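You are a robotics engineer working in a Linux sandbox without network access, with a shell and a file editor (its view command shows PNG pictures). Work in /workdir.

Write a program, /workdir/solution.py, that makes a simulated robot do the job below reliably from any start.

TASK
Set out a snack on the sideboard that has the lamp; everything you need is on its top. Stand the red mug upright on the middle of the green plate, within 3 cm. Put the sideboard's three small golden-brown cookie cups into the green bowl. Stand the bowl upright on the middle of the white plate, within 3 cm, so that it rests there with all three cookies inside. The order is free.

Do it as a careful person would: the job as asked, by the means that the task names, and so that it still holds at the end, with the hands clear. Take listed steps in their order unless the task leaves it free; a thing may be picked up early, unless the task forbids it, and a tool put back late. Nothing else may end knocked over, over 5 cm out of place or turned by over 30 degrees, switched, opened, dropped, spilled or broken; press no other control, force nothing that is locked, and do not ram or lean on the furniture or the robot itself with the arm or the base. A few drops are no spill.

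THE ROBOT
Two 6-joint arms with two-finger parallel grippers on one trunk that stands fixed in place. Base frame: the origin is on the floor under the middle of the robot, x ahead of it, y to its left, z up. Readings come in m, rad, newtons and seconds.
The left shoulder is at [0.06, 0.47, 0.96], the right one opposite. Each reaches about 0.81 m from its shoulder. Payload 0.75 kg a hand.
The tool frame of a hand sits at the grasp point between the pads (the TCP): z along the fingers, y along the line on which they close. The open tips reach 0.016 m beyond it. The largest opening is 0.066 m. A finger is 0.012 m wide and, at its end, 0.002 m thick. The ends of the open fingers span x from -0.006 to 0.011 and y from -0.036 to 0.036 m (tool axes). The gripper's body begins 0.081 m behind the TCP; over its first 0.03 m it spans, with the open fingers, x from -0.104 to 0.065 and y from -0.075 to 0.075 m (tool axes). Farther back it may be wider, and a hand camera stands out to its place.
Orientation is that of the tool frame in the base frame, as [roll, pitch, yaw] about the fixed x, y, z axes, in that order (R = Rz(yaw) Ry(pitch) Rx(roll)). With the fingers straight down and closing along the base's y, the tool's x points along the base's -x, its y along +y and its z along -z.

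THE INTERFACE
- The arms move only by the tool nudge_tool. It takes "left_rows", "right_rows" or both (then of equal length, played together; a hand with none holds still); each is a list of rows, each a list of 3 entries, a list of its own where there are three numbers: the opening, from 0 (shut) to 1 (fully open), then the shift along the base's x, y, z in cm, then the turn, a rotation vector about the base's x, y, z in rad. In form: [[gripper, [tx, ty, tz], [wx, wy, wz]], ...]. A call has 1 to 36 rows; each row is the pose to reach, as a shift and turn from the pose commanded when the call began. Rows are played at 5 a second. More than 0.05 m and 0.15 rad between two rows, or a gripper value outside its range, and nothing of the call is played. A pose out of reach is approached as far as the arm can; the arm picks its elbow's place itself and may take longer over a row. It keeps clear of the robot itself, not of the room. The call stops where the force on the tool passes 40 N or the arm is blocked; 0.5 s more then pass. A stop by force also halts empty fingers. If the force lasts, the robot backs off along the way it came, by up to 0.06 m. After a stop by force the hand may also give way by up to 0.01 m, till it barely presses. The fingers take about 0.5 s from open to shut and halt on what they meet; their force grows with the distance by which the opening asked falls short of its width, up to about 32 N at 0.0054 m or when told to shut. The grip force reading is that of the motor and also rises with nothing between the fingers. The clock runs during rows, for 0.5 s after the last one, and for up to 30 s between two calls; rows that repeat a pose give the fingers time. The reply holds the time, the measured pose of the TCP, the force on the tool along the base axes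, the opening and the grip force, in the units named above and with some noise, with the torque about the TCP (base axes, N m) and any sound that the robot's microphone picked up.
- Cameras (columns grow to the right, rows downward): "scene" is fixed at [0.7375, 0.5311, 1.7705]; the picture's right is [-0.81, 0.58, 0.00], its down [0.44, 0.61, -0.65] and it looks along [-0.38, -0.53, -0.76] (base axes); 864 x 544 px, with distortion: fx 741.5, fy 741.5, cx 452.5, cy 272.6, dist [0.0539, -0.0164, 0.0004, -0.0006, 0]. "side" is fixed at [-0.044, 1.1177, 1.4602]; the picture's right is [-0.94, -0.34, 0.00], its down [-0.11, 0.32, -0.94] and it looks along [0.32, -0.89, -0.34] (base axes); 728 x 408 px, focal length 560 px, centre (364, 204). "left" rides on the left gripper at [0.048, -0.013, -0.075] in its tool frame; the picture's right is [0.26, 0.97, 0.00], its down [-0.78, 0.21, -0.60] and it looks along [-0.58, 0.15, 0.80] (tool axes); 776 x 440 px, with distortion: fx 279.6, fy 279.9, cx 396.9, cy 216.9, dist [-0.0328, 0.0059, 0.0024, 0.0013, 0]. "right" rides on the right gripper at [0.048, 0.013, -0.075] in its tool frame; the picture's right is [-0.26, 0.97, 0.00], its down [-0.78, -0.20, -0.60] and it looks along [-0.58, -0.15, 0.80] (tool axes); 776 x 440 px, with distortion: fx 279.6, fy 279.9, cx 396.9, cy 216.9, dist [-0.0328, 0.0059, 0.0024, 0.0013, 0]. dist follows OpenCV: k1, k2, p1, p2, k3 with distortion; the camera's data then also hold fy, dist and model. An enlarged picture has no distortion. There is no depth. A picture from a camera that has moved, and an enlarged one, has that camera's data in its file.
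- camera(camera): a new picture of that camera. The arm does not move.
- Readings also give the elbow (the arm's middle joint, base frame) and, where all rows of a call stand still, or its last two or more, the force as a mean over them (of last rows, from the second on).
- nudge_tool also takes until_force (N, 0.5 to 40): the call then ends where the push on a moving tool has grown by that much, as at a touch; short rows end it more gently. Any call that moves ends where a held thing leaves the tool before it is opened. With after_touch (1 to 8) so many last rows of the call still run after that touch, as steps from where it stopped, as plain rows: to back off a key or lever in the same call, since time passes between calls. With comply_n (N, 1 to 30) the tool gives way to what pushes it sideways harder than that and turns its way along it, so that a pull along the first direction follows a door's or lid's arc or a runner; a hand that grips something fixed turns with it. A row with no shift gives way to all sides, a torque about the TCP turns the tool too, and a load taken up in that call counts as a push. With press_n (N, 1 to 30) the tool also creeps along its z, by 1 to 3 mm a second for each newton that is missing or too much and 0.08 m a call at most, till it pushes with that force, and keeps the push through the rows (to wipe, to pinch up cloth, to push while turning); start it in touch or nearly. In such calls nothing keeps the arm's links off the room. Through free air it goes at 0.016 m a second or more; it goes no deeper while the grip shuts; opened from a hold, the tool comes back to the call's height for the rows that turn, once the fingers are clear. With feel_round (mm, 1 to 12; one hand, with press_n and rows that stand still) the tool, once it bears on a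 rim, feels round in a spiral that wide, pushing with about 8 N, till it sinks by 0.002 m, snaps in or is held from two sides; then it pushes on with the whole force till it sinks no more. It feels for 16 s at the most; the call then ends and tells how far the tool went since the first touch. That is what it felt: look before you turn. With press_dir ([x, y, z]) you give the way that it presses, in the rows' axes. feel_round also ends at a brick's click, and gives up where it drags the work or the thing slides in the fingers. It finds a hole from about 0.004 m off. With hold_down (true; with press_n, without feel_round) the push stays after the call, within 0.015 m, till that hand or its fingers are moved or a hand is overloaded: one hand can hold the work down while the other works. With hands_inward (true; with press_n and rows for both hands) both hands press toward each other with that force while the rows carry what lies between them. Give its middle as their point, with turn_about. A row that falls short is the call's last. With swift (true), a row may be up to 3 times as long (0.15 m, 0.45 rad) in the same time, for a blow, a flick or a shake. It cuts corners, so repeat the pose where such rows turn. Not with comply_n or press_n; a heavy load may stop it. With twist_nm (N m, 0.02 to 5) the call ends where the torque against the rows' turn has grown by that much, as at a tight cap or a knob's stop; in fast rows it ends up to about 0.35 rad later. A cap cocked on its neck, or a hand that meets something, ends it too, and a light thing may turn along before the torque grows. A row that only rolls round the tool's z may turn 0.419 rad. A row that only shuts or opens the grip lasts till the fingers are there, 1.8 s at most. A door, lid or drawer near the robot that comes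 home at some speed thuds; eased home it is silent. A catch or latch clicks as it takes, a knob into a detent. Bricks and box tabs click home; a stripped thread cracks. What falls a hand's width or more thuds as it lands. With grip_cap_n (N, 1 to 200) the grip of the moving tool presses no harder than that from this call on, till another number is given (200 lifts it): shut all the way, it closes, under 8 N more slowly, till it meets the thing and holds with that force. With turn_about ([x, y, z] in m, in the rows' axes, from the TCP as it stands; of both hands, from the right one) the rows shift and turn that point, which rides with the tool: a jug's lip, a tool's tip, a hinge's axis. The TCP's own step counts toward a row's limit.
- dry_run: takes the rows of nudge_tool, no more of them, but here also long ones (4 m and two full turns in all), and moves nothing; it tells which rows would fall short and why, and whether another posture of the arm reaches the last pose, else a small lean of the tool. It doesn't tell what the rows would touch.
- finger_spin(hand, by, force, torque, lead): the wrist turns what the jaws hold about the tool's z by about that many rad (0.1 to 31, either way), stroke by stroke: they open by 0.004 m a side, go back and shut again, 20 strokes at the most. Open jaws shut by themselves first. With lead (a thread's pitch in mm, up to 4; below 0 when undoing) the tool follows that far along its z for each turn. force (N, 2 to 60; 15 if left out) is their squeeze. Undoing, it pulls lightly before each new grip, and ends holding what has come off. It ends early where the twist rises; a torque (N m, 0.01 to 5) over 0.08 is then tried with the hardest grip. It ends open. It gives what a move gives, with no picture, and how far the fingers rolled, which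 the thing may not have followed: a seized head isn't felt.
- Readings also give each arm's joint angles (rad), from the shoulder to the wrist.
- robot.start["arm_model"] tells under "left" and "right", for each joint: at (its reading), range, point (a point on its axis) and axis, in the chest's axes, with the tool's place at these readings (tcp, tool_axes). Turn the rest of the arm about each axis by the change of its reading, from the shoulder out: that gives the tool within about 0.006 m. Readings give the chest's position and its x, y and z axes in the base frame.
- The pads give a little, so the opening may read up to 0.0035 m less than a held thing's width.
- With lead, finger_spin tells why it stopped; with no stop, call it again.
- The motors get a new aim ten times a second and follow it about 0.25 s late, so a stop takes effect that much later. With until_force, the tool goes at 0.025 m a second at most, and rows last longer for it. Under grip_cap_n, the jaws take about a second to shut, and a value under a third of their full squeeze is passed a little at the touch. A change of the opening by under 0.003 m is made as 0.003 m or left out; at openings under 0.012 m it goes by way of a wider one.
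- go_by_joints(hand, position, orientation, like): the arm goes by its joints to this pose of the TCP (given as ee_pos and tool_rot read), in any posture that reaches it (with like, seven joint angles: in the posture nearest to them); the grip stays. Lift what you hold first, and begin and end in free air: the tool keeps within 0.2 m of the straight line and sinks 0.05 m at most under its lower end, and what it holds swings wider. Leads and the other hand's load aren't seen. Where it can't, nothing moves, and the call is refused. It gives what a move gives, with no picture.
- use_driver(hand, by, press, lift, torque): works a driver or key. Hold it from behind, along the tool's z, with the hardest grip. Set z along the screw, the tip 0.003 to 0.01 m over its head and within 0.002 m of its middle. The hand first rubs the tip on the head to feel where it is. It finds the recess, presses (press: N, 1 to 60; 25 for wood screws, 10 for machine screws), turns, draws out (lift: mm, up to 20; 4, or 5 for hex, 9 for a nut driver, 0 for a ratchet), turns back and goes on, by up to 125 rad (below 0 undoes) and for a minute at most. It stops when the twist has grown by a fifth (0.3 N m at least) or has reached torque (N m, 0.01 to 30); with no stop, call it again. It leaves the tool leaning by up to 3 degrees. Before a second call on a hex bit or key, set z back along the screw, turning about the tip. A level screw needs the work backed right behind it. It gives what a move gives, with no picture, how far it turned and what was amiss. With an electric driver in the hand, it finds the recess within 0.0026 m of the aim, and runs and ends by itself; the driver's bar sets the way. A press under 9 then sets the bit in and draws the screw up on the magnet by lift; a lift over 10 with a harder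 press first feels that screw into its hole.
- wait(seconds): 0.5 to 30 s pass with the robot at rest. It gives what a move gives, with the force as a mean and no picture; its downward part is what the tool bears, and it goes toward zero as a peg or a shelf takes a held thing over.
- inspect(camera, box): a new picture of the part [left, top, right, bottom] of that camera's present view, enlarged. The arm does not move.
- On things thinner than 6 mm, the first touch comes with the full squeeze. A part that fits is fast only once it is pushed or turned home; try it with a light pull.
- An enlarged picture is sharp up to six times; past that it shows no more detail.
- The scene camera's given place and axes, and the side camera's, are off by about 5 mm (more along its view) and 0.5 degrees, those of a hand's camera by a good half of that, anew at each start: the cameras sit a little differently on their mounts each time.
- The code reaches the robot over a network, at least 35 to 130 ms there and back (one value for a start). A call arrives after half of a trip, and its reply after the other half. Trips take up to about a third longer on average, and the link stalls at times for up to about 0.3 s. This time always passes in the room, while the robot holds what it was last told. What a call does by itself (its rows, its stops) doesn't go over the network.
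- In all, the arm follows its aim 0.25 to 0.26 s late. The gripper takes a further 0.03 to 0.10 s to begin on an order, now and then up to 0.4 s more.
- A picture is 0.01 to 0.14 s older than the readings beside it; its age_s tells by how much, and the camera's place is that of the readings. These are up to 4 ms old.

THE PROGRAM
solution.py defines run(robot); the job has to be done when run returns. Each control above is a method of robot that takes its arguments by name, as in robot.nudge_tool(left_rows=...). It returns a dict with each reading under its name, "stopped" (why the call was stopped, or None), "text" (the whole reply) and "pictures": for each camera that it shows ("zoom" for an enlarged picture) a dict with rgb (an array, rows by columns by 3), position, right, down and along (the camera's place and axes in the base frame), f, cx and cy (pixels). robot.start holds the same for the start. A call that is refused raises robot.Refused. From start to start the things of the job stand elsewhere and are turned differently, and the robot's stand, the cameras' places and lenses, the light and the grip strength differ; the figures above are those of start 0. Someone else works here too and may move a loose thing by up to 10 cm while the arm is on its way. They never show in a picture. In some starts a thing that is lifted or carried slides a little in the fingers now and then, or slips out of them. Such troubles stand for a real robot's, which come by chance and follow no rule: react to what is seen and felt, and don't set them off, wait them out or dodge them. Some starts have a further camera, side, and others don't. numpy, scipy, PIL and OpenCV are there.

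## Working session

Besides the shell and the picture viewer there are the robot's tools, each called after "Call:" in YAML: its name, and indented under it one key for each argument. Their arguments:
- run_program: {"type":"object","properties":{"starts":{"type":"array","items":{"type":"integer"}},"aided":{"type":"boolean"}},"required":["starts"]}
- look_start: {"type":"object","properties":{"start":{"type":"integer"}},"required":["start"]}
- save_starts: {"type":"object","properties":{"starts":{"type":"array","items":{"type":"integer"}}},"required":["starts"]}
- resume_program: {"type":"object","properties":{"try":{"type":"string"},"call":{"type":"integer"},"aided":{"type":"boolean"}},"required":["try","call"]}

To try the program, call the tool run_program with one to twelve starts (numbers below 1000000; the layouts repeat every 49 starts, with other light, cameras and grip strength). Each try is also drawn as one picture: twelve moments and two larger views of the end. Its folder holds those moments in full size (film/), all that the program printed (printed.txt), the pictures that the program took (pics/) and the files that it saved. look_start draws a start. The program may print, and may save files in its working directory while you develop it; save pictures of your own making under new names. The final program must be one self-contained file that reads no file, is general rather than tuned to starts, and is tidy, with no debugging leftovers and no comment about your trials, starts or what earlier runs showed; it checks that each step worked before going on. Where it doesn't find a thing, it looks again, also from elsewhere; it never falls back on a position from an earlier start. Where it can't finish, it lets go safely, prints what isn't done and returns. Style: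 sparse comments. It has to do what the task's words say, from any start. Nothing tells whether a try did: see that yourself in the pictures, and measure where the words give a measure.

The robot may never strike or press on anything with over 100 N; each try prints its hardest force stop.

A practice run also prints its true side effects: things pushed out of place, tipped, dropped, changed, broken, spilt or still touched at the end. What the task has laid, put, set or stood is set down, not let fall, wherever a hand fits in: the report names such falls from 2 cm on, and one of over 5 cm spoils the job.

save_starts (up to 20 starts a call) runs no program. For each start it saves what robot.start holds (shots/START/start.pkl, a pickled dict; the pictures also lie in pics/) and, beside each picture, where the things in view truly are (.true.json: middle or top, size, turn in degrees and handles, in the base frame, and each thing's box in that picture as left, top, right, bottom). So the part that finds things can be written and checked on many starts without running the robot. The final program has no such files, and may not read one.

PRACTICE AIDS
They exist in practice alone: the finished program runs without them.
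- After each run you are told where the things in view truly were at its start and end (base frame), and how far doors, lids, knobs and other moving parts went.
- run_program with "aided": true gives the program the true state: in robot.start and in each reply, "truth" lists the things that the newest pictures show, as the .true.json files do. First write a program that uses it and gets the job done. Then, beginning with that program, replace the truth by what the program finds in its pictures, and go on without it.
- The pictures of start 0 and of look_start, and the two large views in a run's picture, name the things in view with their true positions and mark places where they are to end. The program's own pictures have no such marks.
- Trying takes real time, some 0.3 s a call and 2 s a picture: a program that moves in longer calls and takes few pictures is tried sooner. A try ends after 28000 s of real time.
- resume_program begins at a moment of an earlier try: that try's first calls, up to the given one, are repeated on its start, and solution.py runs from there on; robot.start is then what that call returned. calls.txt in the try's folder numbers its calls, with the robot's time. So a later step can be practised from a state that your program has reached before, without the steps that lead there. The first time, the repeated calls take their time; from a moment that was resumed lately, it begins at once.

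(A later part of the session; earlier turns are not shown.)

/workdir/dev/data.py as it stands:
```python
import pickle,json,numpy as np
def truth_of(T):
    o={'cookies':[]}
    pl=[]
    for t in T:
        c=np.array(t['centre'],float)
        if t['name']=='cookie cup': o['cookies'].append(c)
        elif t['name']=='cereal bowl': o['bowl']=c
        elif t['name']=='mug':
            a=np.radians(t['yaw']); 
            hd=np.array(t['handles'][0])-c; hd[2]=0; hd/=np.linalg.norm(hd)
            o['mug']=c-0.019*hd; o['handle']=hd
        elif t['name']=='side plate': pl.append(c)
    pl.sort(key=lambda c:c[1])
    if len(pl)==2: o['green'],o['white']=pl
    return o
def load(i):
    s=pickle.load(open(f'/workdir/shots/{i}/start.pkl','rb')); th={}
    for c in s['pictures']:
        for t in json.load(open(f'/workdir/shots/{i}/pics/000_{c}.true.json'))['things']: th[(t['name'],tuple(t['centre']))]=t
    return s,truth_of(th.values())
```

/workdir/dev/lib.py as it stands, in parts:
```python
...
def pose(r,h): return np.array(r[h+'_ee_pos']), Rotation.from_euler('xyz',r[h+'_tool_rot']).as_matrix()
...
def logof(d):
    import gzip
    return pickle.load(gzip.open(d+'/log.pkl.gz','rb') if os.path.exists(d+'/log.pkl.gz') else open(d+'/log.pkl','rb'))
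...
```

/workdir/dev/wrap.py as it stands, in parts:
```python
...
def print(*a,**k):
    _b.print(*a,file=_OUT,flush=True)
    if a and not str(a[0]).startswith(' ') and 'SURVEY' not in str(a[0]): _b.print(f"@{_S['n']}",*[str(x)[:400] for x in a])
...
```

Call:
run_program:
  starts: [10,11,12,13,14,15,16,17,18,19,20,21]
  aided: true

```text
start 10: the program ran to its end; ended at 207 s after 136 calls; force stops 0; side effects: none; picture: runs/010_start10/film.png
truly, at the start (base frame, m): mug middle [0.351, -0.156, 0.947], turned -90.0 degrees; side plate middle [0.55, -0.135, 0.91], turned -90.0 degrees; cookie cup middle [0.329, 0.174, 0.92], turned -176.0 degrees; cereal bowl middle [0.349, 0.043, 0.934], turned 179.0 degrees; cookie cup middle [0.423, 0.161, 0.921], turned -95.0 degrees; cookie cup middle [0.343, 0.35, 0.92], turned -136.0 degrees; side plate middle [0.56, 0.07, 0.911], turned -90.0 degrees; lamp knob middle [0.349, 0.564, 0.985], turned to 90.0 degrees (shut 0.0, open 90.0); table lamp cord middle [0.597, 0.178, 0.913]
truly, at the end (base frame, m): mug middle [0.548, -0.149, 0.954], turned -87.0 degrees; side plate middle [0.55, -0.135, 0.91], turned -90.0 degrees; cookie cup middle [0.577, 0.089, 0.945], turned -99.0 degrees; cereal bowl middle [0.557, 0.071, 0.941], turned -129.0 degrees; cookie cup middle [0.539, 0.068, 0.936], turned -11.0 degrees; cookie cup middle [0.576, 0.045, 0.946], turned -159.0 degrees; side plate middle [0.56, 0.07, 0.911], turned -90.0 degrees; table lamp middle [0.349, 0.652, 1.075], turned -90.0 degrees; table lamp cord middle [0.597, 0.178, 0.913]
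truly, parts that move: lamp knob turns from 0 (shut) to 90 (open) degrees: 90 at the start, 90 to 90 on the way, 90 at the end; right sideboard drawer slides from 0 (shut) to 340 (open) mm: 0 at the start, 0 to 0 on the way, 0 at the end
@136 END 136 calls 203s real 346

start 11: the program ran to its end; ended at 217 s after 150 calls; force stops 0; side effects: none; picture: runs/010_start11/film.png
truly, at the start (base frame, m): mug middle [0.348, -0.111, 0.947], turned -90.0 degrees; side plate middle [0.55, -0.135, 0.91], turned -90.0 degrees; cookie cup middle [0.328, 0.181, 0.92], turned 28.0 degrees; cereal bowl middle [0.38, 0.05, 0.934], turned -90.0 degrees; cookie cup middle [0.418, 0.169, 0.921], turned -2.0 degrees; cookie cup middle [0.349, 0.272, 0.92], turned 175.0 degrees; side plate middle [0.56, 0.07, 0.911], turned -90.0 degrees; table lamp cord middle [0.597, 0.178, 0.913]; lamp knob middle [0.349, 0.564, 0.985], turned to 90.0 degrees (shut 0.0, open 90.0)
truly, at the end (base frame, m): mug middle [0.548, -0.143, 0.954], turned -104.0 degrees; side plate middle [0.55, -0.135, 0.91], turned -90.0 degrees; cookie cup middle [0.58, 0.09, 0.946], turned 123.0 degrees; cereal bowl middle [0.563, 0.067, 0.941], turned -28.0 degrees; cookie cup middle [0.547, 0.058, 0.936], turned 94.0 degrees; cookie cup middle [0.588, 0.045, 0.95], turned 158.0 degrees; side plate middle [0.56, 0.07, 0.911], turned -90.0 degrees; table lamp middle [0.349, 0.652, 1.075], turned -90.0 degrees; table lamp cord middle [0.597, 0.178, 0.913]
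truly, parts that move: lamp knob turns from 0 (shut) to 90 (open) degrees: 90 at the start, 90 to 90 on the way, 90 at the end; right sideboard drawer slides from 0 (shut) to 340 (open) mm: 0 at the start, 0 to 0 on the way, 0 at the end; wide sideboard drawer slides from 0 (shut) to 340 (open) mm: 0 at the start, 0 to 0 on the way, 0 at the end
@37 trouble: the cookie is not where it was
@150 END 150 calls 213s real 374

start 12: the program ran to its end; ended at 191 s after 134 calls; force stops 0; side effects: none; picture: runs/010_start12/film.png
truly, at the start (base frame, m): mug middle [0.324, -0.103, 0.947], turned -90.0 degrees; side plate middle [0.539, -0.156, 0.91], turned 87.0 degrees; cookie cup middle [0.302, 0.169, 0.92], turned -157.0 degrees; cereal bowl middle [0.38, 0.05, 0.934], turned -90.0 degrees; cookie cup middle [0.415, 0.173, 0.921], turned -93.0 degrees; cookie cup middle [0.352, 0.37, 0.92], turned 97.0 degrees; side plate middle [0.56, 0.07, 0.911], turned -90.0 degrees; table lamp cord middle [0.597, 0.178, 0.913]; lamp knob middle [0.349, 0.564, 0.985], turned to 90.0 degrees (shut 0.0, open 90.0); right sideboard drawer middle [0.472, 0.016, 0.761], slid to 0.0 (shut 0.0, open 0.34)
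truly, at the end (base frame, m): mug middle [0.539, -0.168, 0.954], turned -110.0 degrees; side plate middle [0.539, -0.156, 0.91], turned 87.0 degrees; cookie cup middle [0.579, 0.091, 0.945], turned -54.0 degrees; cereal bowl middle [0.565, 0.068, 0.941], turned -25.0 degrees; cookie cup middle [0.549, 0.057, 0.936], turned 2.0 degrees; cookie cup middle [0.59, 0.048, 0.949], turned 64.0 degrees; side plate middle [0.56, 0.07, 0.911], turned -90.0 degrees; lamp knob middle [0.349, 0.564, 0.985], turned to 90.0 degrees (shut 0.0, open 90.0); table lamp middle [0.349, 0.652, 1.075], turned -90.0 degrees; table lamp cord middle [0.597, 0.178, 0.913]
truly, parts that move: lamp knob turns from 0 (shut) to 90 (open) degrees: 90 at the start, 90 to 90 on the way, 90 at the end; right sideboard drawer slides from 0 (shut) to 340 (open) mm: 0 at the start, 0 to 0 on the way, 0 at the end; wide sideboard drawer slides from 0 (shut) to 340 (open) mm: 0 at the start, 0 to 0 on the way, 0 at the end
@134 END 134 calls 188s real 327

start 13: the program ran to its end; ended at 299 s after 204 calls; force stops 2, the hardest at 47 N; side effects: none; picture: runs/010_start13/film.png
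truly, at the start (base frame, m): mug middle [0.299, -0.138, 0.947], turned -90.0 degrees; side plate middle [0.55, -0.135, 0.91], turned -90.0 degrees; cookie cup middle [0.304, 0.181, 0.92], turned 111.0 degrees; cereal bowl middle [0.38, 0.05, 0.934], turned -90.0 degrees; cookie cup middle [0.428, 0.207, 0.921], turned -91.0 degrees; cookie cup middle [0.332, 0.362, 0.92], turned -56.0 degrees; side plate middle [0.56, 0.07, 0.911], turned -90.0 degrees; table lamp cord middle [0.597, 0.178, 0.913]; lamp knob middle [0.349, 0.564, 0.985], turned to 90.0 degrees (shut 0.0, open 90.0)
truly, at the end (base frame, m): mug middle [0.551, -0.153, 0.954], turned -77.0 degrees; side plate middle [0.55, -0.135, 0.91], turned -90.0 degrees; cookie cup middle [0.545, 0.045, 0.944], turned 15.0 degrees; cereal bowl middle [0.563, 0.068, 0.941], turned -123.0 degrees; cookie cup middle [0.567, 0.086, 0.936], turned -133.0 degrees; cookie cup middle [0.591, 0.052, 0.95], turned -66.0 degrees; side plate middle [0.56, 0.07, 0.911], turned -90.0 degrees; table lamp middle [0.349, 0.652, 1.075], turned -90.0 degrees; table lamp cord middle [0.597, 0.178, 0.913]
truly, parts that move: lamp knob turns from 0 (shut) to 90 (open) degrees: 90 at the start, 90 to 90 on the way, 90 at the end; right sideboard drawer slides from 0 (shut) to 340 (open) mm: 0 at the start, 0 to 0 on the way, 0 at the end; wide sideboard drawer slides from 0 (shut) to 340 (open) mm: 0 at the start, 0 to 0 on the way, 0 at the end
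@14 trouble: the cookie is not where it was
@111 !!STOP stopped in row 4 (left hand): the force on the tool passed its limit at 47 N (the readings are from after the stop); the commanded pose is now the mea
@114 !!STOP stopped in row 3 (left hand): the force on the tool passed its limit at 40 N (the readings are from after the stop); the commanded pose is now the mea
@120 trouble: the cookie is not where it was
@204 END 204 calls 296s real 479

start 14: the program ran to its end; ended at 225 s after 150 calls; force stops 0; side effects: none; picture: runs/010_start14/film.png
truly, at the start (base frame, m): mug middle [0.4, -0.046, 0.947], turned -90.0 degrees; side plate middle [0.55, -0.035, 0.91], turned -90.0 degrees; cookie cup middle [0.327, 0.275, 0.92], turned -127.0 degrees; cereal bowl middle [0.328, 0.121, 0.934], turned 3.0 degrees; cookie cup middle [0.391, 0.421, 0.921], turned 164.0 degrees; cookie cup middle [0.306, 0.43, 0.92], turned 125.0 degrees; side plate middle [0.56, 0.17, 0.911], turned -90.0 degrees; lamp knob middle [0.349, 0.664, 0.985], turned to 90.0 degrees (shut 0.0, open 90.0); table lamp cord middle [0.597, 0.278, 0.913]; table lamp middle [0.349, 0.752, 1.075], turned -90.0 degrees
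truly, at the end (base frame, m): mug middle [0.547, -0.048, 0.954], turned -95.0 degrees; side plate middle [0.55, -0.035, 0.91], turned -90.0 degrees; cookie cup middle [0.563, 0.19, 0.935], turned -164.0 degrees; cereal bowl middle [0.559, 0.172, 0.941], turned -22.0 degrees; cookie cup middle [0.542, 0.149, 0.946], turned 46.0 degrees; cookie cup middle [0.587, 0.155, 0.95], turned 112.0 degrees; side plate middle [0.56, 0.17, 0.911], turned -90.0 degrees
truly, parts that move: lamp knob turns from 0 (shut) to 90 (open) degrees: 90 at the start, 90 to 90 on the way, 90 at the end; right sideboard drawer slides from 0 (shut) to 340 (open) mm: 0 at the start, 0 to 0 on the way, 0 at the end; wide sideboard drawer slides from 0 (shut) to 340 (open) mm: 0 at the start, 0 to 0 on the way, 0 at the end
@150 END 150 calls 222s real 351

start 15: the program ran to its end; ended at 312 s after 205 calls; force stops 0; side effects: mug red tipped; guest plate was pushed out of place; picture: runs/010_start15/film.png
truly, at the start (base frame, m): mug middle [0.332, -0.116, 0.947], turned -90.0 degrees; side plate middle [0.55, -0.135, 0.91], turned -90.0 degrees; cookie cup middle [0.331, 0.178, 0.92], turned 120.0 degrees; cereal bowl middle [0.319, 0.054, 0.934], turned 177.0 degrees; cookie cup middle [0.42, 0.288, 0.921], turned 109.0 degrees; cookie cup middle [0.339, 0.376, 0.92], turned -106.0 degrees; side plate middle [0.56, 0.07, 0.911], turned -90.0 degrees; table lamp cord middle [0.597, 0.178, 0.913]; lamp knob middle [0.349, 0.564, 0.985], turned to 90.0 degrees (shut 0.0, open 90.0)
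truly, at the end (base frame, m): mug middle [0.543, -0.173, 0.939], turned -130.0 degrees; side plate middle [0.671, -0.19, 0.91], turned -101.0 degrees; cookie cup middle [0.543, 0.069, 0.935], turned 179.0 degrees; cereal bowl middle [0.561, 0.065, 0.941], turned -126.0 degrees; cookie cup middle [0.576, 0.04, 0.947], turned 90.0 degrees; cookie cup middle [0.584, 0.082, 0.941], turned -33.0 degrees; side plate middle [0.56, 0.07, 0.911], turned -90.0 degrees; table lamp cord middle [0.597, 0.178, 0.913]; right sideboard drawer middle [0.472, 0.016, 0.761], slid to 0.0 (shut 0.0, open 0.34); table lamp plug middle [0.805, -0.17, 1.06], turned -90.0 degrees
truly, parts that move: lamp knob turns from 0 (shut) to 90 (open) degrees: 90 at the start, 90 to 90 on the way, 90 at the end; right sideboard drawer slides from 0 (shut) to 340 (open) mm: 0 at the start, 0 to 0 on the way, 0 at the end; wide sideboard drawer slides from 0 (shut) to 340 (open) mm: 0 at the start, 0 to 0 on the way, 0 at the end
@130 !!STOP stopped in row 7 (right hand): the held thing left the tool; the commanded pose is now the measured one
@130 trouble: the right hand lost what it held
@148 trouble: the mug is not where it was
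@163 trouble: the mug is not where it was
@178 trouble: the mug is not where it was
@192 trouble: the mug is not where it was
@205 not done: mug
@205 END 205 calls 312s real 578

start 16: the program ran to its end; ended at 216 s after 150 calls; force stops 0; side effects: none; picture: runs/010_start16/film.png
truly, at the start (base frame, m): mug middle [0.371, -0.184, 0.947], turned -90.0 degrees; side plate middle [0.6, -0.185, 0.91], turned -90.0 degrees; cookie cup middle [0.352, 0.121, 0.92], turned 154.0 degrees; cereal bowl middle [0.403, -0.011, 0.934], turned -91.0 degrees; cookie cup middle [0.431, 0.127, 0.921], turned -69.0 degrees; cookie cup middle [0.389, 0.199, 0.92], turned 175.0 degrees; side plate middle [0.61, 0.02, 0.911], turned -90.0 degrees; lamp knob middle [0.399, 0.514, 0.985], turned to 90.0 degrees (shut 0.0, open 90.0); table lamp cord middle [0.647, 0.128, 0.913]
truly, at the end (base frame, m): mug middle [0.601, -0.193, 0.954], turned -101.0 degrees; side plate middle [0.6, -0.185, 0.91], turned -90.0 degrees; cookie cup middle [0.587, 0.003, 0.943], turned 85.0 degrees; cereal bowl middle [0.607, 0.024, 0.941], turned -121.0 degrees; cookie cup middle [0.611, 0.043, 0.938], turned -103.0 degrees; cookie cup middle [0.632, 0.006, 0.947], turned 168.0 degrees; side plate middle [0.609, 0.02, 0.911], turned -90.0 degrees; lamp knob middle [0.399, 0.514, 0.985], turned to 90.0 degrees (shut 0.0, open 90.0); table lamp middle [0.399, 0.602, 1.075], turned -90.0 degrees
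truly, parts that move: lamp knob turns from 0 (shut) to 90 (open) degrees: 90 at the start, 90 to 90 on the way, 90 at the end; right sideboard drawer slides from 0 (shut) to 340 (open) mm: 0 at the start, 0 to 0 on the way, 0 at the end; wide sideboard drawer slides from 0 (shut) to 340 (open) mm: 0 at the start, 0 to 0 on the way, 0 at the end
@37 trouble: the cookie is not where it was
@150 END 150 calls 213s real 375

start 17: the program ran to its end; ended at 203 s after 133 calls; force stops 0; side effects: none; picture: runs/010_start17/film.png
truly, at the start (base frame, m): mug middle [0.309, -0.175, 0.947], turned -90.0 degrees; side plate middle [0.55, -0.135, 0.91], turned -90.0 degrees; cookie cup middle [0.304, 0.18, 0.92], turned -97.0 degrees; cereal bowl middle [0.341, 0.016, 0.934], turned 70.0 degrees; cookie cup middle [0.41, 0.18, 0.921], turned -90.0 degrees; cookie cup middle [0.34, 0.27, 0.92], turned -144.0 degrees; side plate middle [0.56, 0.07, 0.911], turned -90.0 degrees; table lamp cord middle [0.597, 0.178, 0.913]; right sideboard drawer middle [0.472, 0.016, 0.761], slid to 0.0 (shut 0.0, open 0.34)
truly, at the end (base frame, m): mug middle [0.549, -0.148, 0.954], turned -98.0 degrees; side plate middle [0.55, -0.135, 0.91], turned -90.0 degrees; cookie cup middle [0.569, 0.091, 0.936], turned -136.0 degrees; cereal bowl middle [0.56, 0.075, 0.941], turned 45.0 degrees; cookie cup middle [0.547, 0.049, 0.943], turned -176.0 degrees; cookie cup middle [0.591, 0.056, 0.952], turned -132.0 degrees; side plate middle [0.559, 0.07, 0.911], turned -90.0 degrees; lamp knob middle [0.349, 0.564, 0.985], turned to 90.0 degrees (shut 0.0, open 90.0); table lamp middle [0.349, 0.652, 1.075], turned -90.0 degrees; table lamp cord middle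 [0.597, 0.178, 0.913]
truly, parts that move: right sideboard drawer slides from 0 (shut) to 340 (open) mm: 0 at the start, 0 to 0 on the way, 0 at the end; lamp knob turns from 0 (shut) to 90 (open) degrees: 90 at the start, 90 to 90 on the way, 90 at the end
@133 END 133 calls 199s real 348

start 18: the program ran to its end; ended at 239 s after 156 calls; force stops 0; side effects: none; picture: runs/010_start18/film.png
truly, at the start (base frame, m): mug middle [0.291, -0.155, 0.947], turned -90.0 degrees; side plate middle [0.55, -0.135, 0.91], turned -90.0 degrees; cookie cup middle [0.315, 0.174, 0.92], turned 111.0 degrees; cereal bowl middle [0.329, 0.023, 0.934], turned -16.0 degrees; cookie cup middle [0.409, 0.166, 0.921], turned -177.0 degrees; cookie cup middle [0.349, 0.356, 0.92], turned -84.0 degrees; side plate middle [0.56, 0.07, 0.911], turned -90.0 degrees; lamp knob middle [0.349, 0.564, 0.985], turned to 90.0 degrees (shut 0.0, open 90.0); table lamp cord middle [0.597, 0.178, 0.913]
truly, at the end (base frame, m): mug middle [0.55, -0.143, 0.954], turned -91.0 degrees; side plate middle [0.55, -0.135, 0.91], turned -90.0 degrees; cookie cup middle [0.56, 0.08, 0.935], turned 72.0 degrees; cereal bowl middle [0.557, 0.062, 0.941], turned -43.0 degrees; cookie cup middle [0.542, 0.04, 0.945], turned 102.0 degrees; cookie cup middle [0.588, 0.048, 0.95], turned -92.0 degrees; side plate middle [0.56, 0.07, 0.911], turned -90.0 degrees; lamp knob middle [0.349, 0.564, 0.985], turned to 90.0 degrees (shut 0.0, open 90.0); table lamp middle [0.349, 0.652, 1.075], turned -90.0 degrees; table lamp cord middle [0.597, 0.178, 0.913]
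truly, parts that move: lamp knob turns from 0 (shut) to 90 (open) degrees: 90 at the start, 90 to 90 on the way, 90 at the end; right sideboard drawer slides from 0 (shut) to 340 (open) mm: 0 at the start, 0 to 0 on the way, 0 at the end; wide sideboard drawer slides from 0 (shut) to 340 (open) mm: 0 at the start, 0 to 0 on the way, 0 at the end
@156 END 156 calls 235s real 383

start 19: the program ran to its end; ended at 199 s after 133 calls; force stops 0; side effects: none; picture: runs/010_start19/film.png
truly, at the start (base frame, m): mug middle [0.352, -0.193, 0.947], turned -90.0 degrees; side plate middle [0.55, -0.135, 0.91], turned -90.0 degrees; cookie cup middle [0.302, 0.179, 0.92], turned 126.0 degrees; cereal bowl middle [0.335, 0.036, 0.934], turned 19.0 degrees; cookie cup middle [0.42, 0.22, 0.921], turned -81.0 degrees; cookie cup middle [0.344, 0.295, 0.92], turned -24.0 degrees; side plate middle [0.56, 0.07, 0.911], turned -90.0 degrees; table lamp cord middle [0.597, 0.178, 0.913]; lamp knob middle [0.349, 0.564, 0.985], turned to 90.0 degrees (shut 0.0, open 90.0); right sideboard drawer middle [0.472, 0.016, 0.761], slid to 0.0 (shut 0.0, open 0.34)
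truly, at the end (base frame, m): mug middle [0.549, -0.146, 0.954], turned -98.0 degrees; side plate middle [0.55, -0.135, 0.91], turned -90.0 degrees; cookie cup middle [0.563, 0.089, 0.935], turned 95.0 degrees; cereal bowl middle [0.561, 0.071, 0.941], turned -8.0 degrees; cookie cup middle [0.542, 0.05, 0.946], turned -174.0 degrees; cookie cup middle [0.589, 0.055, 0.95], turned -18.0 degrees; side plate middle [0.56, 0.07, 0.911], turned -90.0 degrees; lamp knob middle [0.349, 0.564, 0.985], turned to 90.0 degrees (shut 0.0, open 90.0); table lamp middle [0.349, 0.652, 1.075], turned -90.0 degrees; table lamp cord middle [0.597, 0.178, 0.913]
truly, parts that move: lamp knob turns from 0 (shut) to 90 (open) degrees: 90 at the start, 90 to 90 on the way, 90 at the end; right sideboard drawer slides from 0 (shut) to 340 (open) mm: 0 at the start, 0 to 0 on the way, 0 at the end
@133 END 133 calls 195s real 330

start 20: the program ran to its end; ended at 217 s after 134 calls; force stops 0; side effects: none; picture: runs/010_start20/film.png
truly, at the start (base frame, m): mug middle [0.41, -0.233, 0.947], turned -90.0 degrees; side plate middle [0.6, -0.185, 0.91], turned -90.0 degrees; cookie cup middle [0.341, 0.128, 0.92], turned 86.0 degrees; cereal bowl middle [0.389, -0.052, 0.934], turned -65.0 degrees; cookie cup middle [0.468, 0.188, 0.921], turned -116.0 degrees; cookie cup middle [0.389, 0.275, 0.92], turned -97.0 degrees; side plate middle [0.61, 0.02, 0.911], turned -90.0 degrees
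truly, at the end (base frame, m): mug middle [0.599, -0.196, 0.954], turned -94.0 degrees; side plate middle [0.6, -0.185, 0.91], turned -90.0 degrees; cookie cup middle [0.588, 0.013, 0.935], turned 129.0 degrees; cereal bowl middle [0.604, 0.019, 0.941], turned -15.0 degrees; cookie cup middle [0.624, 0.039, 0.946], turned -72.0 degrees; cookie cup middle [0.624, -0.008, 0.949], turned -111.0 degrees; side plate middle [0.609, 0.02, 0.911], turned -90.0 degrees; lamp knob middle [0.399, 0.514, 0.985], turned to 90.0 degrees (shut 0.0, open 90.0); table lamp middle [0.399, 0.602, 1.075], turned -90.0 degrees
truly, parts that move: lamp knob turns from 0 (shut) to 90 (open) degrees: 90 at the start, 90 to 90 on the way, 90 at the end; right sideboard drawer slides from 0 (shut) to 340 (open) mm: 0 at the start, 0 to 0 on the way, 0 at the end; wide sideboard drawer slides from 0 (shut) to 340 (open) mm: 0 at the start, 0 to 0 on the way, 0 at the end
@134 END 134 calls 213s real 355

start 21: the program ran to its end; ended at 195 s after 135 calls; force stops 0; side effects: none; picture: runs/010_start21/film.png
truly, at the start (base frame, m): mug middle [0.423, -0.083, 0.947], turned -90.0 degrees; side plate middle [0.6, -0.085, 0.91], turned -90.0 degrees; cookie cup middle [0.363, 0.23, 0.92], turned -87.0 degrees; cereal bowl middle [0.43, 0.1, 0.934], turned -90.0 degrees; cookie cup middle [0.438, 0.23, 0.921], turned 78.0 degrees; cookie cup middle [0.365, 0.368, 0.92], turned -122.0 degrees; side plate middle [0.61, 0.12, 0.911], turned -90.0 degrees; table lamp cord middle [0.647, 0.228, 0.913]
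truly, at the end (base frame, m): mug middle [0.594, -0.089, 0.954], turned -92.0 degrees; side plate middle [0.6, -0.085, 0.91], turned -90.0 degrees; cookie cup middle [0.626, 0.145, 0.945], turned -4.0 degrees; cereal bowl middle [0.61, 0.123, 0.941], turned -38.0 degrees; cookie cup middle [0.592, 0.116, 0.937], turned 113.0 degrees; cookie cup middle [0.632, 0.101, 0.948], turned -127.0 degrees; side plate middle [0.61, 0.12, 0.911], turned -90.0 degrees
truly, parts that move: lamp knob turns from 0 (shut) to 90 (open) degrees: 90 at the start, 90 to 90 on the way, 90 at the end; right sideboard drawer slides from 0 (shut) to 340 (open) mm: 0 at the start, 0 to 0 on the way, 0 at the end; wide sideboard drawer slides from 0 (shut) to 340 (open) mm: 0 at the start, 0 to 0 on the way, 0 at the end
@135 END 135 calls 192s real 326
```

```bash
cd /workdir; awk '/^116 SURVEY|^11[0-9] SURVEY|^12[0-9] SURVEY/{f=1} f' runs/010_start15/log.txt | cut -c1-170 | head -75
```

```text
120 SURVEY bias[-4 2] bowl[557 72 974] tr0.99 tl1 e[-4 7 -1]/1 | mug[328 -93 994] tr0.86 tl0 e[-4 4 0]/0 | green[547 -130 919] tr1.00 tl1 e[-3 5 0]/0 | white[556 76 920] 
   121 178s r mv[280 -96 1059] e[-2 1 -5] F[-7 -12 -5] g28.9
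  122 look mug[327 -94 995] tr0.88 tl0 e[-5 3 1]/0 mt0.88 handle[-13 -99] v0.34
   123 180s r mv[289 -83 1021] e[3 -1 -3] F[-0 3 6] g28.9
  124 look mug[329 -96 995] tr0.87 tl0 e[-3 1 1]/0 mt0.88 handle[-13 -99] v0.56
   125 183s r mv[300 -72 982] e[1 0 -2] F[-0 3 6] g28.9
  126 grip (0, 200) g6.5 f33.1 at[301 -72 980]
      ~127 mug [327 -94 953] tilt 18 d21
   127 186s r mv[301 -72 1018] e[-1 3 10] F[-0 -0 -12] g6.1
      ~128 mug [535 -131 952] tilt 16 d211
      ~128 side plate [653 -178 910] tilt 0 d112
   128 189s r mv[529 -98 1018] e[-2 5 8] F[-19 -11 -5] g5.1
  129 fit mug[545 -125 1042] -> None
  129 fit green[547 -130 919] -> green[649 -173 919] tr0.99 tl1 e[-4 5 0]/0
  held mug[545 -124 1040] tr1.00 tl3 e[5 -12 41]/16 foot[548 -121 946]
      ~130 mug [543 -173 939] tilt 67 d45
      ~130 side plate [671 -190 910] tilt 0 d22
!!STOP stopped in row 7 (right hand): the held thing left the tool; the commanded pose is now the measured one
trouble: the right hand lost what it held
  131 grip (0.42,) g27.9 f0.1 at[630 -146 1018]
   132 195s r mv[604 -162 1063] e[3 -2 2] F[24 14 6] g27.9
   133 200s r mv[267 -313 1090] e[-5 -1 10] F[10 6 6] g27.9
  135 fit bowl[557 72 974] -> bowl[556 72 974] tr0.99 tl1 e[-5 7 -1]/1
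  136 fit mug[329 -96 994] -> None
  137 fit mug[530 -130 1000] -> None
  138 fit green[668 -184 919] -> None
  139 fit green[547 -130 919] -> None
  140 fit green[556 76 919] -> None
  141 fit green[688 -200 919] -> green[668 -185 919] tr0.86 tl1 e[-3 5 0]/0
  142 fit white[556 76 920] -> white[556 76 920] tr1.00 tl1 e[-4 6 0]/1
   143 207s l mv[300 200 1110] e[2 -1 -6] F[-9 11 -11] g66.0
  144 fit mug[329 -96 994] -> None
  144 fit mug[570 -220 994] -> mug[577 -233 994] tr0.55 tl1 e[24 -76 8]/67
144 SURVEY bias[-4 2] bowl[556 72 974] tr0.99 tl1 e[-5 7 -1]/1 | green[668 -185 919] tr0.86 tl1 e[-3 5 0]/0 | white[556 76 920] tr1.00 tl1 e[-4 6 0]/1 | mug[577 -233 994]
   145 212s l mv[502 116 1060] e[0 0 -6] F[-19 15 -7] g66.0
  146 look bowl[557 66 974] tr1.00 tl0 e[-4 1 -1]/1 mt1.00
  146 content 377 filled 3
   147 216s r mv[509 -223 1043] e[-1 -1 -5] F[-13 -8 -4] g27.9
  148 fit mug[577 -233 994] -> None
trouble: the mug is not where it was
   149 221s l mv[267 313 1090] e[0 1 14] F[9 -8 6] g66.0
   150 225s r mv[267 -313 1090] e[-1 -0 3] F[10 7 6] g27.9
  152 fit bowl[557 66 974] -> bowl[557 72 974] tr0.99 tl1 e[-4 7 -1]/1
  153 fit mug[577 -233 994] -> None
  154 fit mug[535 -130 994] -> None
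  155 fit mug[755 -75 994] -> None
  156 fit green[668 -184 919] -> green[669 -185 919] tr0.86 tl1 e[-2 5 0]/0
  157 fit white[556 76 920] -> white[556 76 920] tr1.00 tl1 e[-4 6 0]/1
   158 232s l mv[300 200 1110] e[-1 -1 -2] F[-10 11 -10] g66.0
  159 fit mug[577 -233 994] -> mug[575 -232 994] tr0.55 tl1 e[23 -75 8]/67
159 SURVEY bias[-4 2] bowl[557 72 974] tr0.99 tl1 e[-4 7 -1]/1 | green[669 -185 919] tr0.86 tl1 e[-2 5 0]/0 | white[556 76 920] tr1.00 tl1 e[-4 6 0]/1 | mug[575 -232 994]
   160 237s l mv[502 115 1060] e[-0 -1 -4] F[-14 10 -4] g66.0
  161 look bowl[557 66 974] tr0.99 tl0 e[-4 1 -1]/1 mt1.00
  161 content 385 filled 3
   162 241s r mv[508 -222 1043] e[1 -2 -5] F[-14 -7 -4] g27.9
  163 fit mug[575 -232 994] -> None
trouble: the mug is not where it was
   164 246s l mv[267 313 1090] e[-0 2 10] F[9 -8 5] g66.0
   165 250s r mv[267 -313 1090] e[-0 -2 5] F[10 7 5] g27.9
  167 fit bowl[557 66 974] -> bowl[557 71 974] tr0.99 tl1 e[-4 6 -1]/1
  168 fit mug[575 -232 994] -> None
  169 fit mug[535 -130 994] -> None
  170 fit mug[755 -75 994] -> None
  171 fit green[668 -184 919] -> green[669 -186 919] tr0.86 tl1 e[-2 4 0]/0
  172 fit white[556 72 920] -> white[556 76 920] tr1.00 tl1 e[-4 6 0]/1
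   173 257s l mv[300 200 1110] e[3 0 -2] F[-10 11 -10] g66.0
  174 fit mug[570 -220 994] -> mug[574 -229 994] tr0.57 tl0 e[21 -73 8]/67
174 SURVEY bias[-4 2] bowl[557 71 974] tr0.99 tl1 e[-4 6 -1]/1 | green[669 -186 919] tr0.86 tl1 e[-2 4 0]/0 | white[556 76 920] tr1.00 tl1 e[-4 6 0]/1 | mug[574 -229 994]
   175 262s l mv[502 115 1060] e[-4 -0 -3] F[-18 13 -7] g66.0
  176 look bowl[557 66 973] tr1.00 tl0 e[-4 1 -2]/1 mt1.00
  176 content 376 filled 3
   177 266s r mv[506 -220 1043] e[-3 -1 -7] F[-13 -7 -4] g27.9
  178 fit mug[574 -229 994] -> None
trouble: the mug is not where it was
   179 272s l mv[267 313 1090] e[1 -0 9] F[10 -8 6] g66.0
```

```bash
cd /workdir; grep -B8 -A3 "^trouble" runs/010_start13/log.txt | cut -c1-170 | head -14; echo ...; awk '/ 9[0-9] content/{f=1} f' runs/010_start13/log.txt | cut -c1-170 | head -90
```

```text
9 SURVEY cookies cookie[427 214 924] tr1.00 tl0 e[-1 7 -1]/0 | cookie[304 182 924] tr1.00 tl0 e[0 1 0]/0
   10 16s l mv[301 186 1040] e[-2 2 2] F[11 -12 5] g66.1
   11 17s l mv[301 186 1016] e[1 1 -5] F[0 -0 6] g66.1
  12 look cookie[304 182 922] tr1.00 tl0 e[0 1 -2]/0 mt0.95
      ~13 cookie cup [326 244 920] tilt 0 d67
   13 19s l mv[304 182 964] e[-0 -1 0] F[2 -1 6] g66.1
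      ~14 cookie cup [329 251 920] tilt 0 d8
  14 fit cookie[304 182 924] -> None
trouble: the cookie is not where it was
      ~15 cookie cup [334 264 920] tilt 0 d14
   15 21s l mv[304 181 1040] e[1 -2 -0] F[0 -2 -8] g66.1
   16 23s l mv[267 313 1090] e[-1 2 2] F[8 -8 5] g66.1
--
  113 look cookie[695 402 925] tr1.00 tl0 e[281 350 -22]/13 mt0.95
...
```

View /workdir/runs/010_start15/film.png

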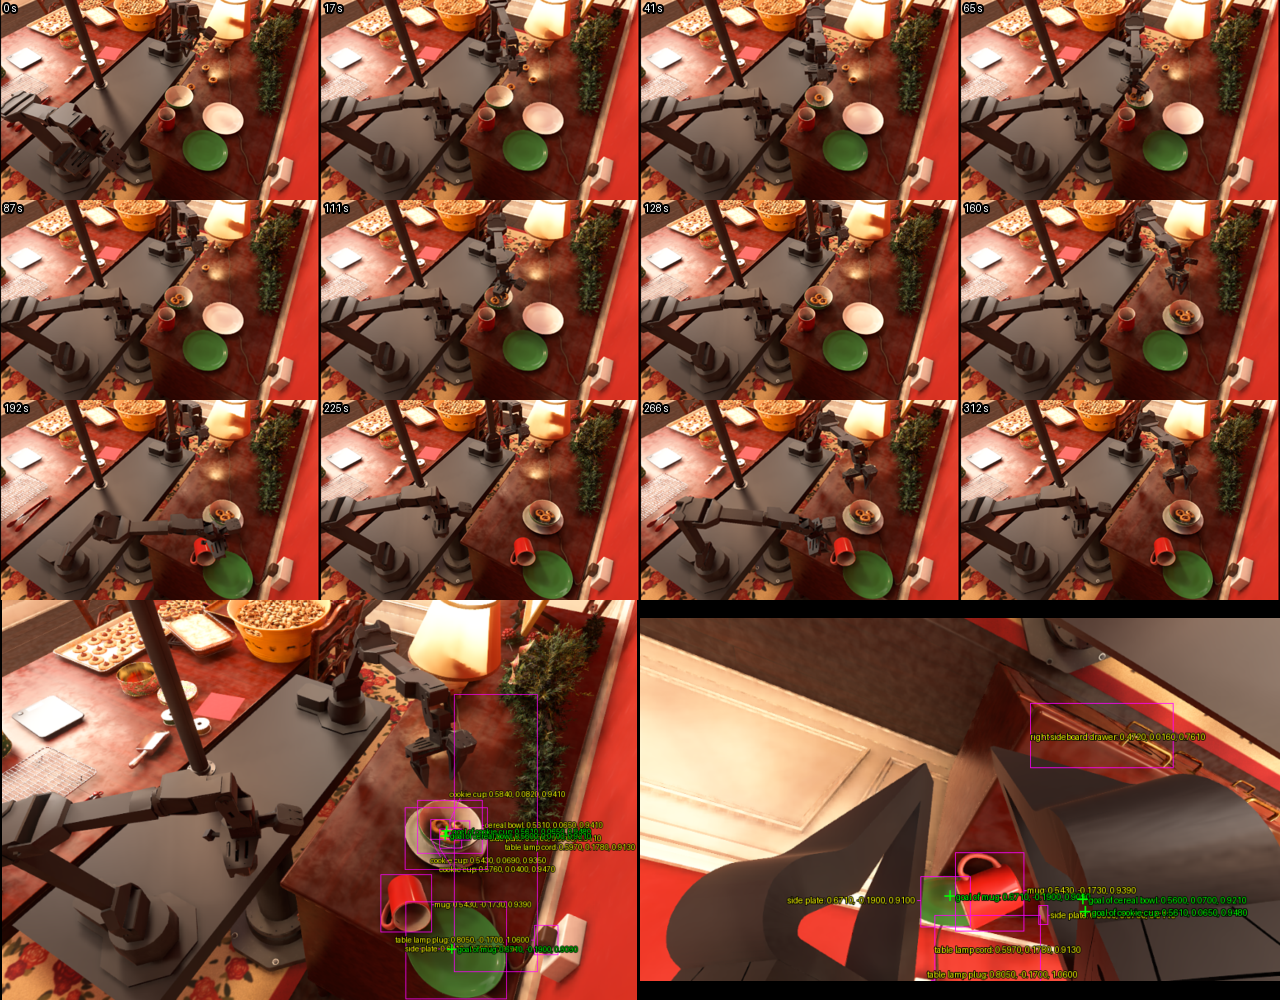

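```bash
cd /workdir; grep -v "^      ~" runs/010_start13/log.txt | awk '$1>=82 && $1<=135 || /STOP|trouble/' | cut -c1-150 | tail -62
```

```text
trouble: the cookie is not where it was
  82 fit cookie[328 364 924] -> cookie[331 364 924] tr1.00 tl0 e[-1 2 0]/0
  82 fit cookie[292 480 924] -> None
  82 fit cookie[620 -68 924] -> None
  82 fit cookie[708 412 924] -> cookie[705 412 924] tr0.88 tl0 e[373 50 0]/0
  82 fit cookie[772 -196 924] -> None
  82 fit cookie[760 204 924] -> None
82 SURVEY cookies cookie[331 364 924] tr1.00 tl0 e[-1 2 0]/0 | cookie[705 412 924] tr0.88 tl0 e[373 50 0]/0
   83 116s l mv[325 366 1040] e[-2 1 5] F[9 -4 6] g66.1
   84 117s l mv[325 366 1016] e[1 1 -3] F[-1 -1 6] g66.1
  85 look cookie[332 363 923] tr1.00 tl0 e[-0 1 -1]/0 mt0.95
   86 119s l mv[331 363 965] e[-1 -1 -1] F[1 0 6] g66.1
  87 look cookie[332 363 923] tr1.00 tl0 e[-0 1 -1]/0 mt0.95
   88 120s l mv[334 362 930] e[1 -1 -3] F[0 -1 7] g66.1
  89 grip (0, 4) g43.0 f3.5 at[334 362 924]
   90 125s l mv[334 362 1025] e[0 -0 2] F[2 1 -9] g43.0
   91 129s l mv[355 85 1025] e[2 2 -1] F[-12 16 -8] g43.0
  92 look bowl[381 52 968] tr1.00 tl0 e[1 2 0]/0 mt0.95
   93 133s l mv[418 56 1018] e[-1 -1 -2] F[-17 19 -8] g43.0
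   94 135s l mv[418 56 978] e[0 3 -0] F[3 -3 7] g43.0
   95 136s l mv[418 56 962] e[1 -2 1] F[-16 20 -4] g43.0
  100 lower [947 4] False at[418 51 944]
  101 grip (0.88,) g57.7 f0.1 at[418 52 944]
   102 143s l mv[413 53 998] e[3 -4 3] F[-0 0 -9] g57.7
   103 144s l mv[416 49 1040] e[-2 0 -2] F[19 -23 9] g65.8
   104 148s l mv[338 108 1060] e[0 2 4] F[12 -14 4] g65.8
  105 look bowl[382 53 968] tr1.00 tl0 e[2 3 -0]/0 mt0.95
  105 content 413 filled 3
   106 154s l mv[664 415 1040] e[-2 2 -3] F[-24 2 -8] g65.8
   107 155s l mv[664 415 1005] e[-1 1 13] F[16 -1 12] g65.8
  108 look cookie[705 416 923] tr1.00 tl0 e[291 364 -24]/13 mt0.95
   109 158s l mv[690 417 962] e[1 -2 54] F[-34 2 16] g65.5
  110 look cookie[698 411 924] tr1.00 tl0 e[284 359 -23]/13 mt0.95
!!STOP stopped in row 4 (left hand): the force on the tool passed its limit at 47 N (the readings are from after the stop); the commanded pose is now 
   112 161s l mv[683 412 963] e[0 -4 35] F[-10 0 19] g65.8
  113 look cookie[695 402 925] tr1.00 tl0 e[281 350 -22]/13 mt0.95
!!STOP stopped in row 3 (left hand): the force on the tool passed its limit at 40 N (the readings are from after the stop); the commanded pose is now 
   115 164s l mv[680 403 963] e[2 6 32] F[-1 3 19] g66.1
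  116 look cookie[701 399 924] tr1.00 tl0 e[287 347 -23]/13 mt0.95
   117 166s l mv[682 410 1040] e[4 -5 -4] F[-26 3 -8] g65.8
   118 167s l mv[661 404 1040] e[-0 -2 -0] F[27 -3 5] g65.8
   119 168s l mv[661 404 1006] e[-4 -0 -3] F[24 -3 6] g65.8
  120 fit cookie[701 399 924] -> None
trouble: the cookie is not where it was
   121 170s l mv[657 403 1040] e[3 -0 10] F[-24 2 -10] g65.8
   122 175s l mv[267 313 1090] e[-2 1 7] F[11 -6 6] g65.8
  124 fit bowl[380 52 968] -> bowl[381 52 968] tr0.96 tl0 e[1 2 -0]/0
  125 fit mug[301 -112 994] -> mug[302 -113 994] tr0.79 tl1 e[3 6 0]/0
  126 fit green[548 -132 919] -> green[548 -131 919] tr1.00 tl0 e[-2 4 0]/0
  127 fit white[556 72 920] -> white[557 71 920] tr1.00 tl1 e[-3 1 0]/1
127 SURVEY bias[11 20] bowl[381 52 968] tr0.96 tl0 e[1 2 -0]/0 | mug[302 -113 994] tr0.79 tl1 e[3 6 0]/0 | green[548 -131 919] tr1.00 tl0 e[-2 4 0]/0 
   128 182s l mv[338 108 1060] e[-0 -2 -3] F[-11 16 -10] g65.8
  129 look bowl[382 53 968] tr1.00 tl0 e[2 3 -0]/0 mt0.95
  129 content 409 filled 3
   130 191s l mv[280 68 1040] e[-0 -0 -2] F[-4 14 -5] g29.7
   131 192s l mv[280 68 1029] e[-1 1 -1] F[2 -8 6] g29.7
  132 look bowl[377 50 967] tr0.69 tl0 e[-3 -0 -1]/0 mt0.95
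   133 194s l mv[293 62 990] e[0 -1 -1] F[-0 -3 7] g29.7
  134 look bowl[378 50 966] tr0.76 tl0 e[-2 0 -2]/0 mt0.95
   135 196s l mv[311 61 950] e[-0 1 0] F[1 -2 6] g29.7
```

```bash
cd /workdir/dev; cat > slides.py <<'E'
from lib import *
import sys
NM=('cookie cup','cereal bowl','mug')
for d in sorted(d for r in sys.argv[1:] for d in glob.glob(f'/workdir/runs/{r}*')):
    L=[e for e in logof(d) if e[1]=='nudge_tool']; cur=None; out=[]
    for n,_,kw,r in L:
        if not r.get('truth'): continue
        h='left' if 'left_rows' in kw else 'right'; rows=kw[h+'_rows']; p,R=pose(r,h)
        if kw.get('grip_cap_n'):
            name='cookie cup' if kw['grip_cap_n']<10 else ('cereal bowl' if h=='left' else 'mug'); cur=dict(name=name,h=h,rel=None,seq=[],n=n)
        if cur and h==cur['h']:
            if rows[0][0]>0: out.append(cur); cur=None; continue
            T=[t for t in r['truth'] if t['name']==cur['name']]
            if not T: continue
            t=min(T,key=lambda t:np.linalg.norm(t['centre']-p)); rel=(np.array(t['centre'])-p)
            loc=rel@R
            if cur['rel'] is None: cur['rel']=loc
            cur['seq'].append((n,((R@cur['rel'])[2]-rel[2])*1000,t['tilt'],r[h+'_finger_gap']*1000))
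    print(os.path.basename(d),' | '.join(f"{c['name'][:4]}@{c['n']} "+','.join(f"{x[1]:.0f}" for x in c['seq'][1:4])+f" t{max(x[2] for x in c['seq'])}" for c in out if c['seq']))
E
python3 slides.py 008 009 010
```

```text
008_start2 cook@18 -0,0,1 t1 | cook@40 0,1,0 t6 | cook@77 0,-1,-0 t7 | cere@111 0,0,-0 t2 | mug@137 3,2,3 t7
008_start3 cook@14 -0,-1,-0 t1 | cook@38 -1,-1,-3 t14 | cook@62 -0,-1,0 t6 | cere@103 -1,-8,-9 t9 | mug@133 -0,-0,-0 t8
008_start4 cook@18 -1,0,-1 t1 | cook@40 0,0,-1 t16 | cook@63 1,0,-1 t16 | cere@100 -1,-7,-6 t6
009_start4 cook@16 -1,-0,-1 t1 | cook@39 -1,0,-1 t19 | cook@62 -0,0,-1 t19 | cere@90 -1,-6,-6 t12 | cere@128 0,-0,0 t10 | cere@158 -0,-1,-0 t9 | mug@185 -1,-0,1 t2
009_start5 cook@16 0,0,0 t2 | cook@54 -0,-1,-2 t10 | cook@77 2,1,1 t14 | cere@120 0,-1,-1 t8 | mug@149 -0,2,2 t8
009_start6 cook@16 0,0,-0 t3 | cook@39 0,-1,-0 t13 | cook@62 1,1,2 t16 | cere@90 -0,1,1 t3 | mug@116 7,7,8 t11
009_start7 cook@16 1,1,1 t3 | cook@41 -1,0,-0 t10 | cook@66 1,2,4 t11 | cere@109 -0,-6,-6 t5 | mug@137 3,4,5 t6
009_start8 cook@16 -0,0,0 t1 | cook@38 -0,-0,-2 t3 | cook@68 0,-0,1 t4 | cere@97 -1,0,1 t7 | mug@124 -0,1,-0 t3
009_start9 cook@16 -1,-1,-0 t1 | cook@38 -0,-0,-1 t8 | cook@62 0,0,-0 t7 | cere@91 -0,-5,-6 t4 | mug@119 0,0,-1 t3
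010_start10 cook@16 0,0,0 t3 | cook@38 0,-0,-0 t6 | cook@60 1,3,3 t4 | cere@89 3,-3,-4 t4 | mug@117 2,2,2 t8
010_start11 cook@16 1,0,0 t2 | cook@55 -0,-0,-1 t9 | cook@77 0,1,1 t9 | cere@105 -0,1,2 t2 | mug@131 2,4,3 t5
010_start12 cook@16 -1,-1,-0 t2 | cook@39 -0,0,-0 t7 | cook@61 0,-1,-2 t10 | cere@89 -1,1,1 t4 | mug@116 2,2,2 t3
010_start13 cook@30 0,0,-0 t1 | cook@52 -1,-1,-1 t8 | cook@89 1,0,-1 t11 | cere@136 -0,1,1 t5 | mug@163 3,2,3 t10 | mug@186 1,1,1 t7
010_start14 cook@16 0,-0,-0 t1 | cook@38 -2,-2,-3 t6 | cook@74 -0,-1,-0 t3 | cere@103 1,-7,-8 t4 | mug@132 0,1,-0 t4
010_start15 cook@16 -1,-0,-1 t1 | cook@38 0,-1,-0 t4 | cook@69 -1,-1,-1 t4 | cere@98 -0,-6,-6 t7 | mug@126 44,43,46 t67
010_start16 cook@16 -0,1,1 t1 | cook@55 -0,1,-1 t14 | cook@78 1,2,1 t15 | cere@104 1,-4,-4 t11 | mug@132 4,4,5 t5
010_start17 cook@16 0,-0,-0 t1 | cook@39 1,-0,2 t11 | cook@62 1,0,1 t10 | cere@91 31,9,8 t26 | mug@117 0,3,2 t8
010_start18 cook@16 -1,-0,-1 t1 | cook@38 -0,-1,-2 t7 | cook@60 -0,-1,-0 t5 | cere@88 -0,-6,-6 t6 | mug@117 5,6,6 t12 | mug@139 3,4,3 t8
010_start19 cook@16 -0,-1,-1 t1 | cook@38 0,-1,-1 t6 | cook@60 0,-2,-0 t4 | cere@88 0,-1,-2 t2 | mug@116 -0,0,0 t1
010_start20 cook@16 -1,-2,-2 t4 | cook@38 -1,-2,-3 t20 | cook@60 -1,-2,-7 t20 | cere@89 -0,-2,-2 t11 | mug@117 1,-0,0 t3
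010_start21 cook@16 -1,-0,-0 t1 | cook@38 -1,-0,-0 t6 | cook@60 -0,-1,-1 t7 | cere@89 -0,-2,-2 t6 | mug@116 -0,-0,-0 t4
```

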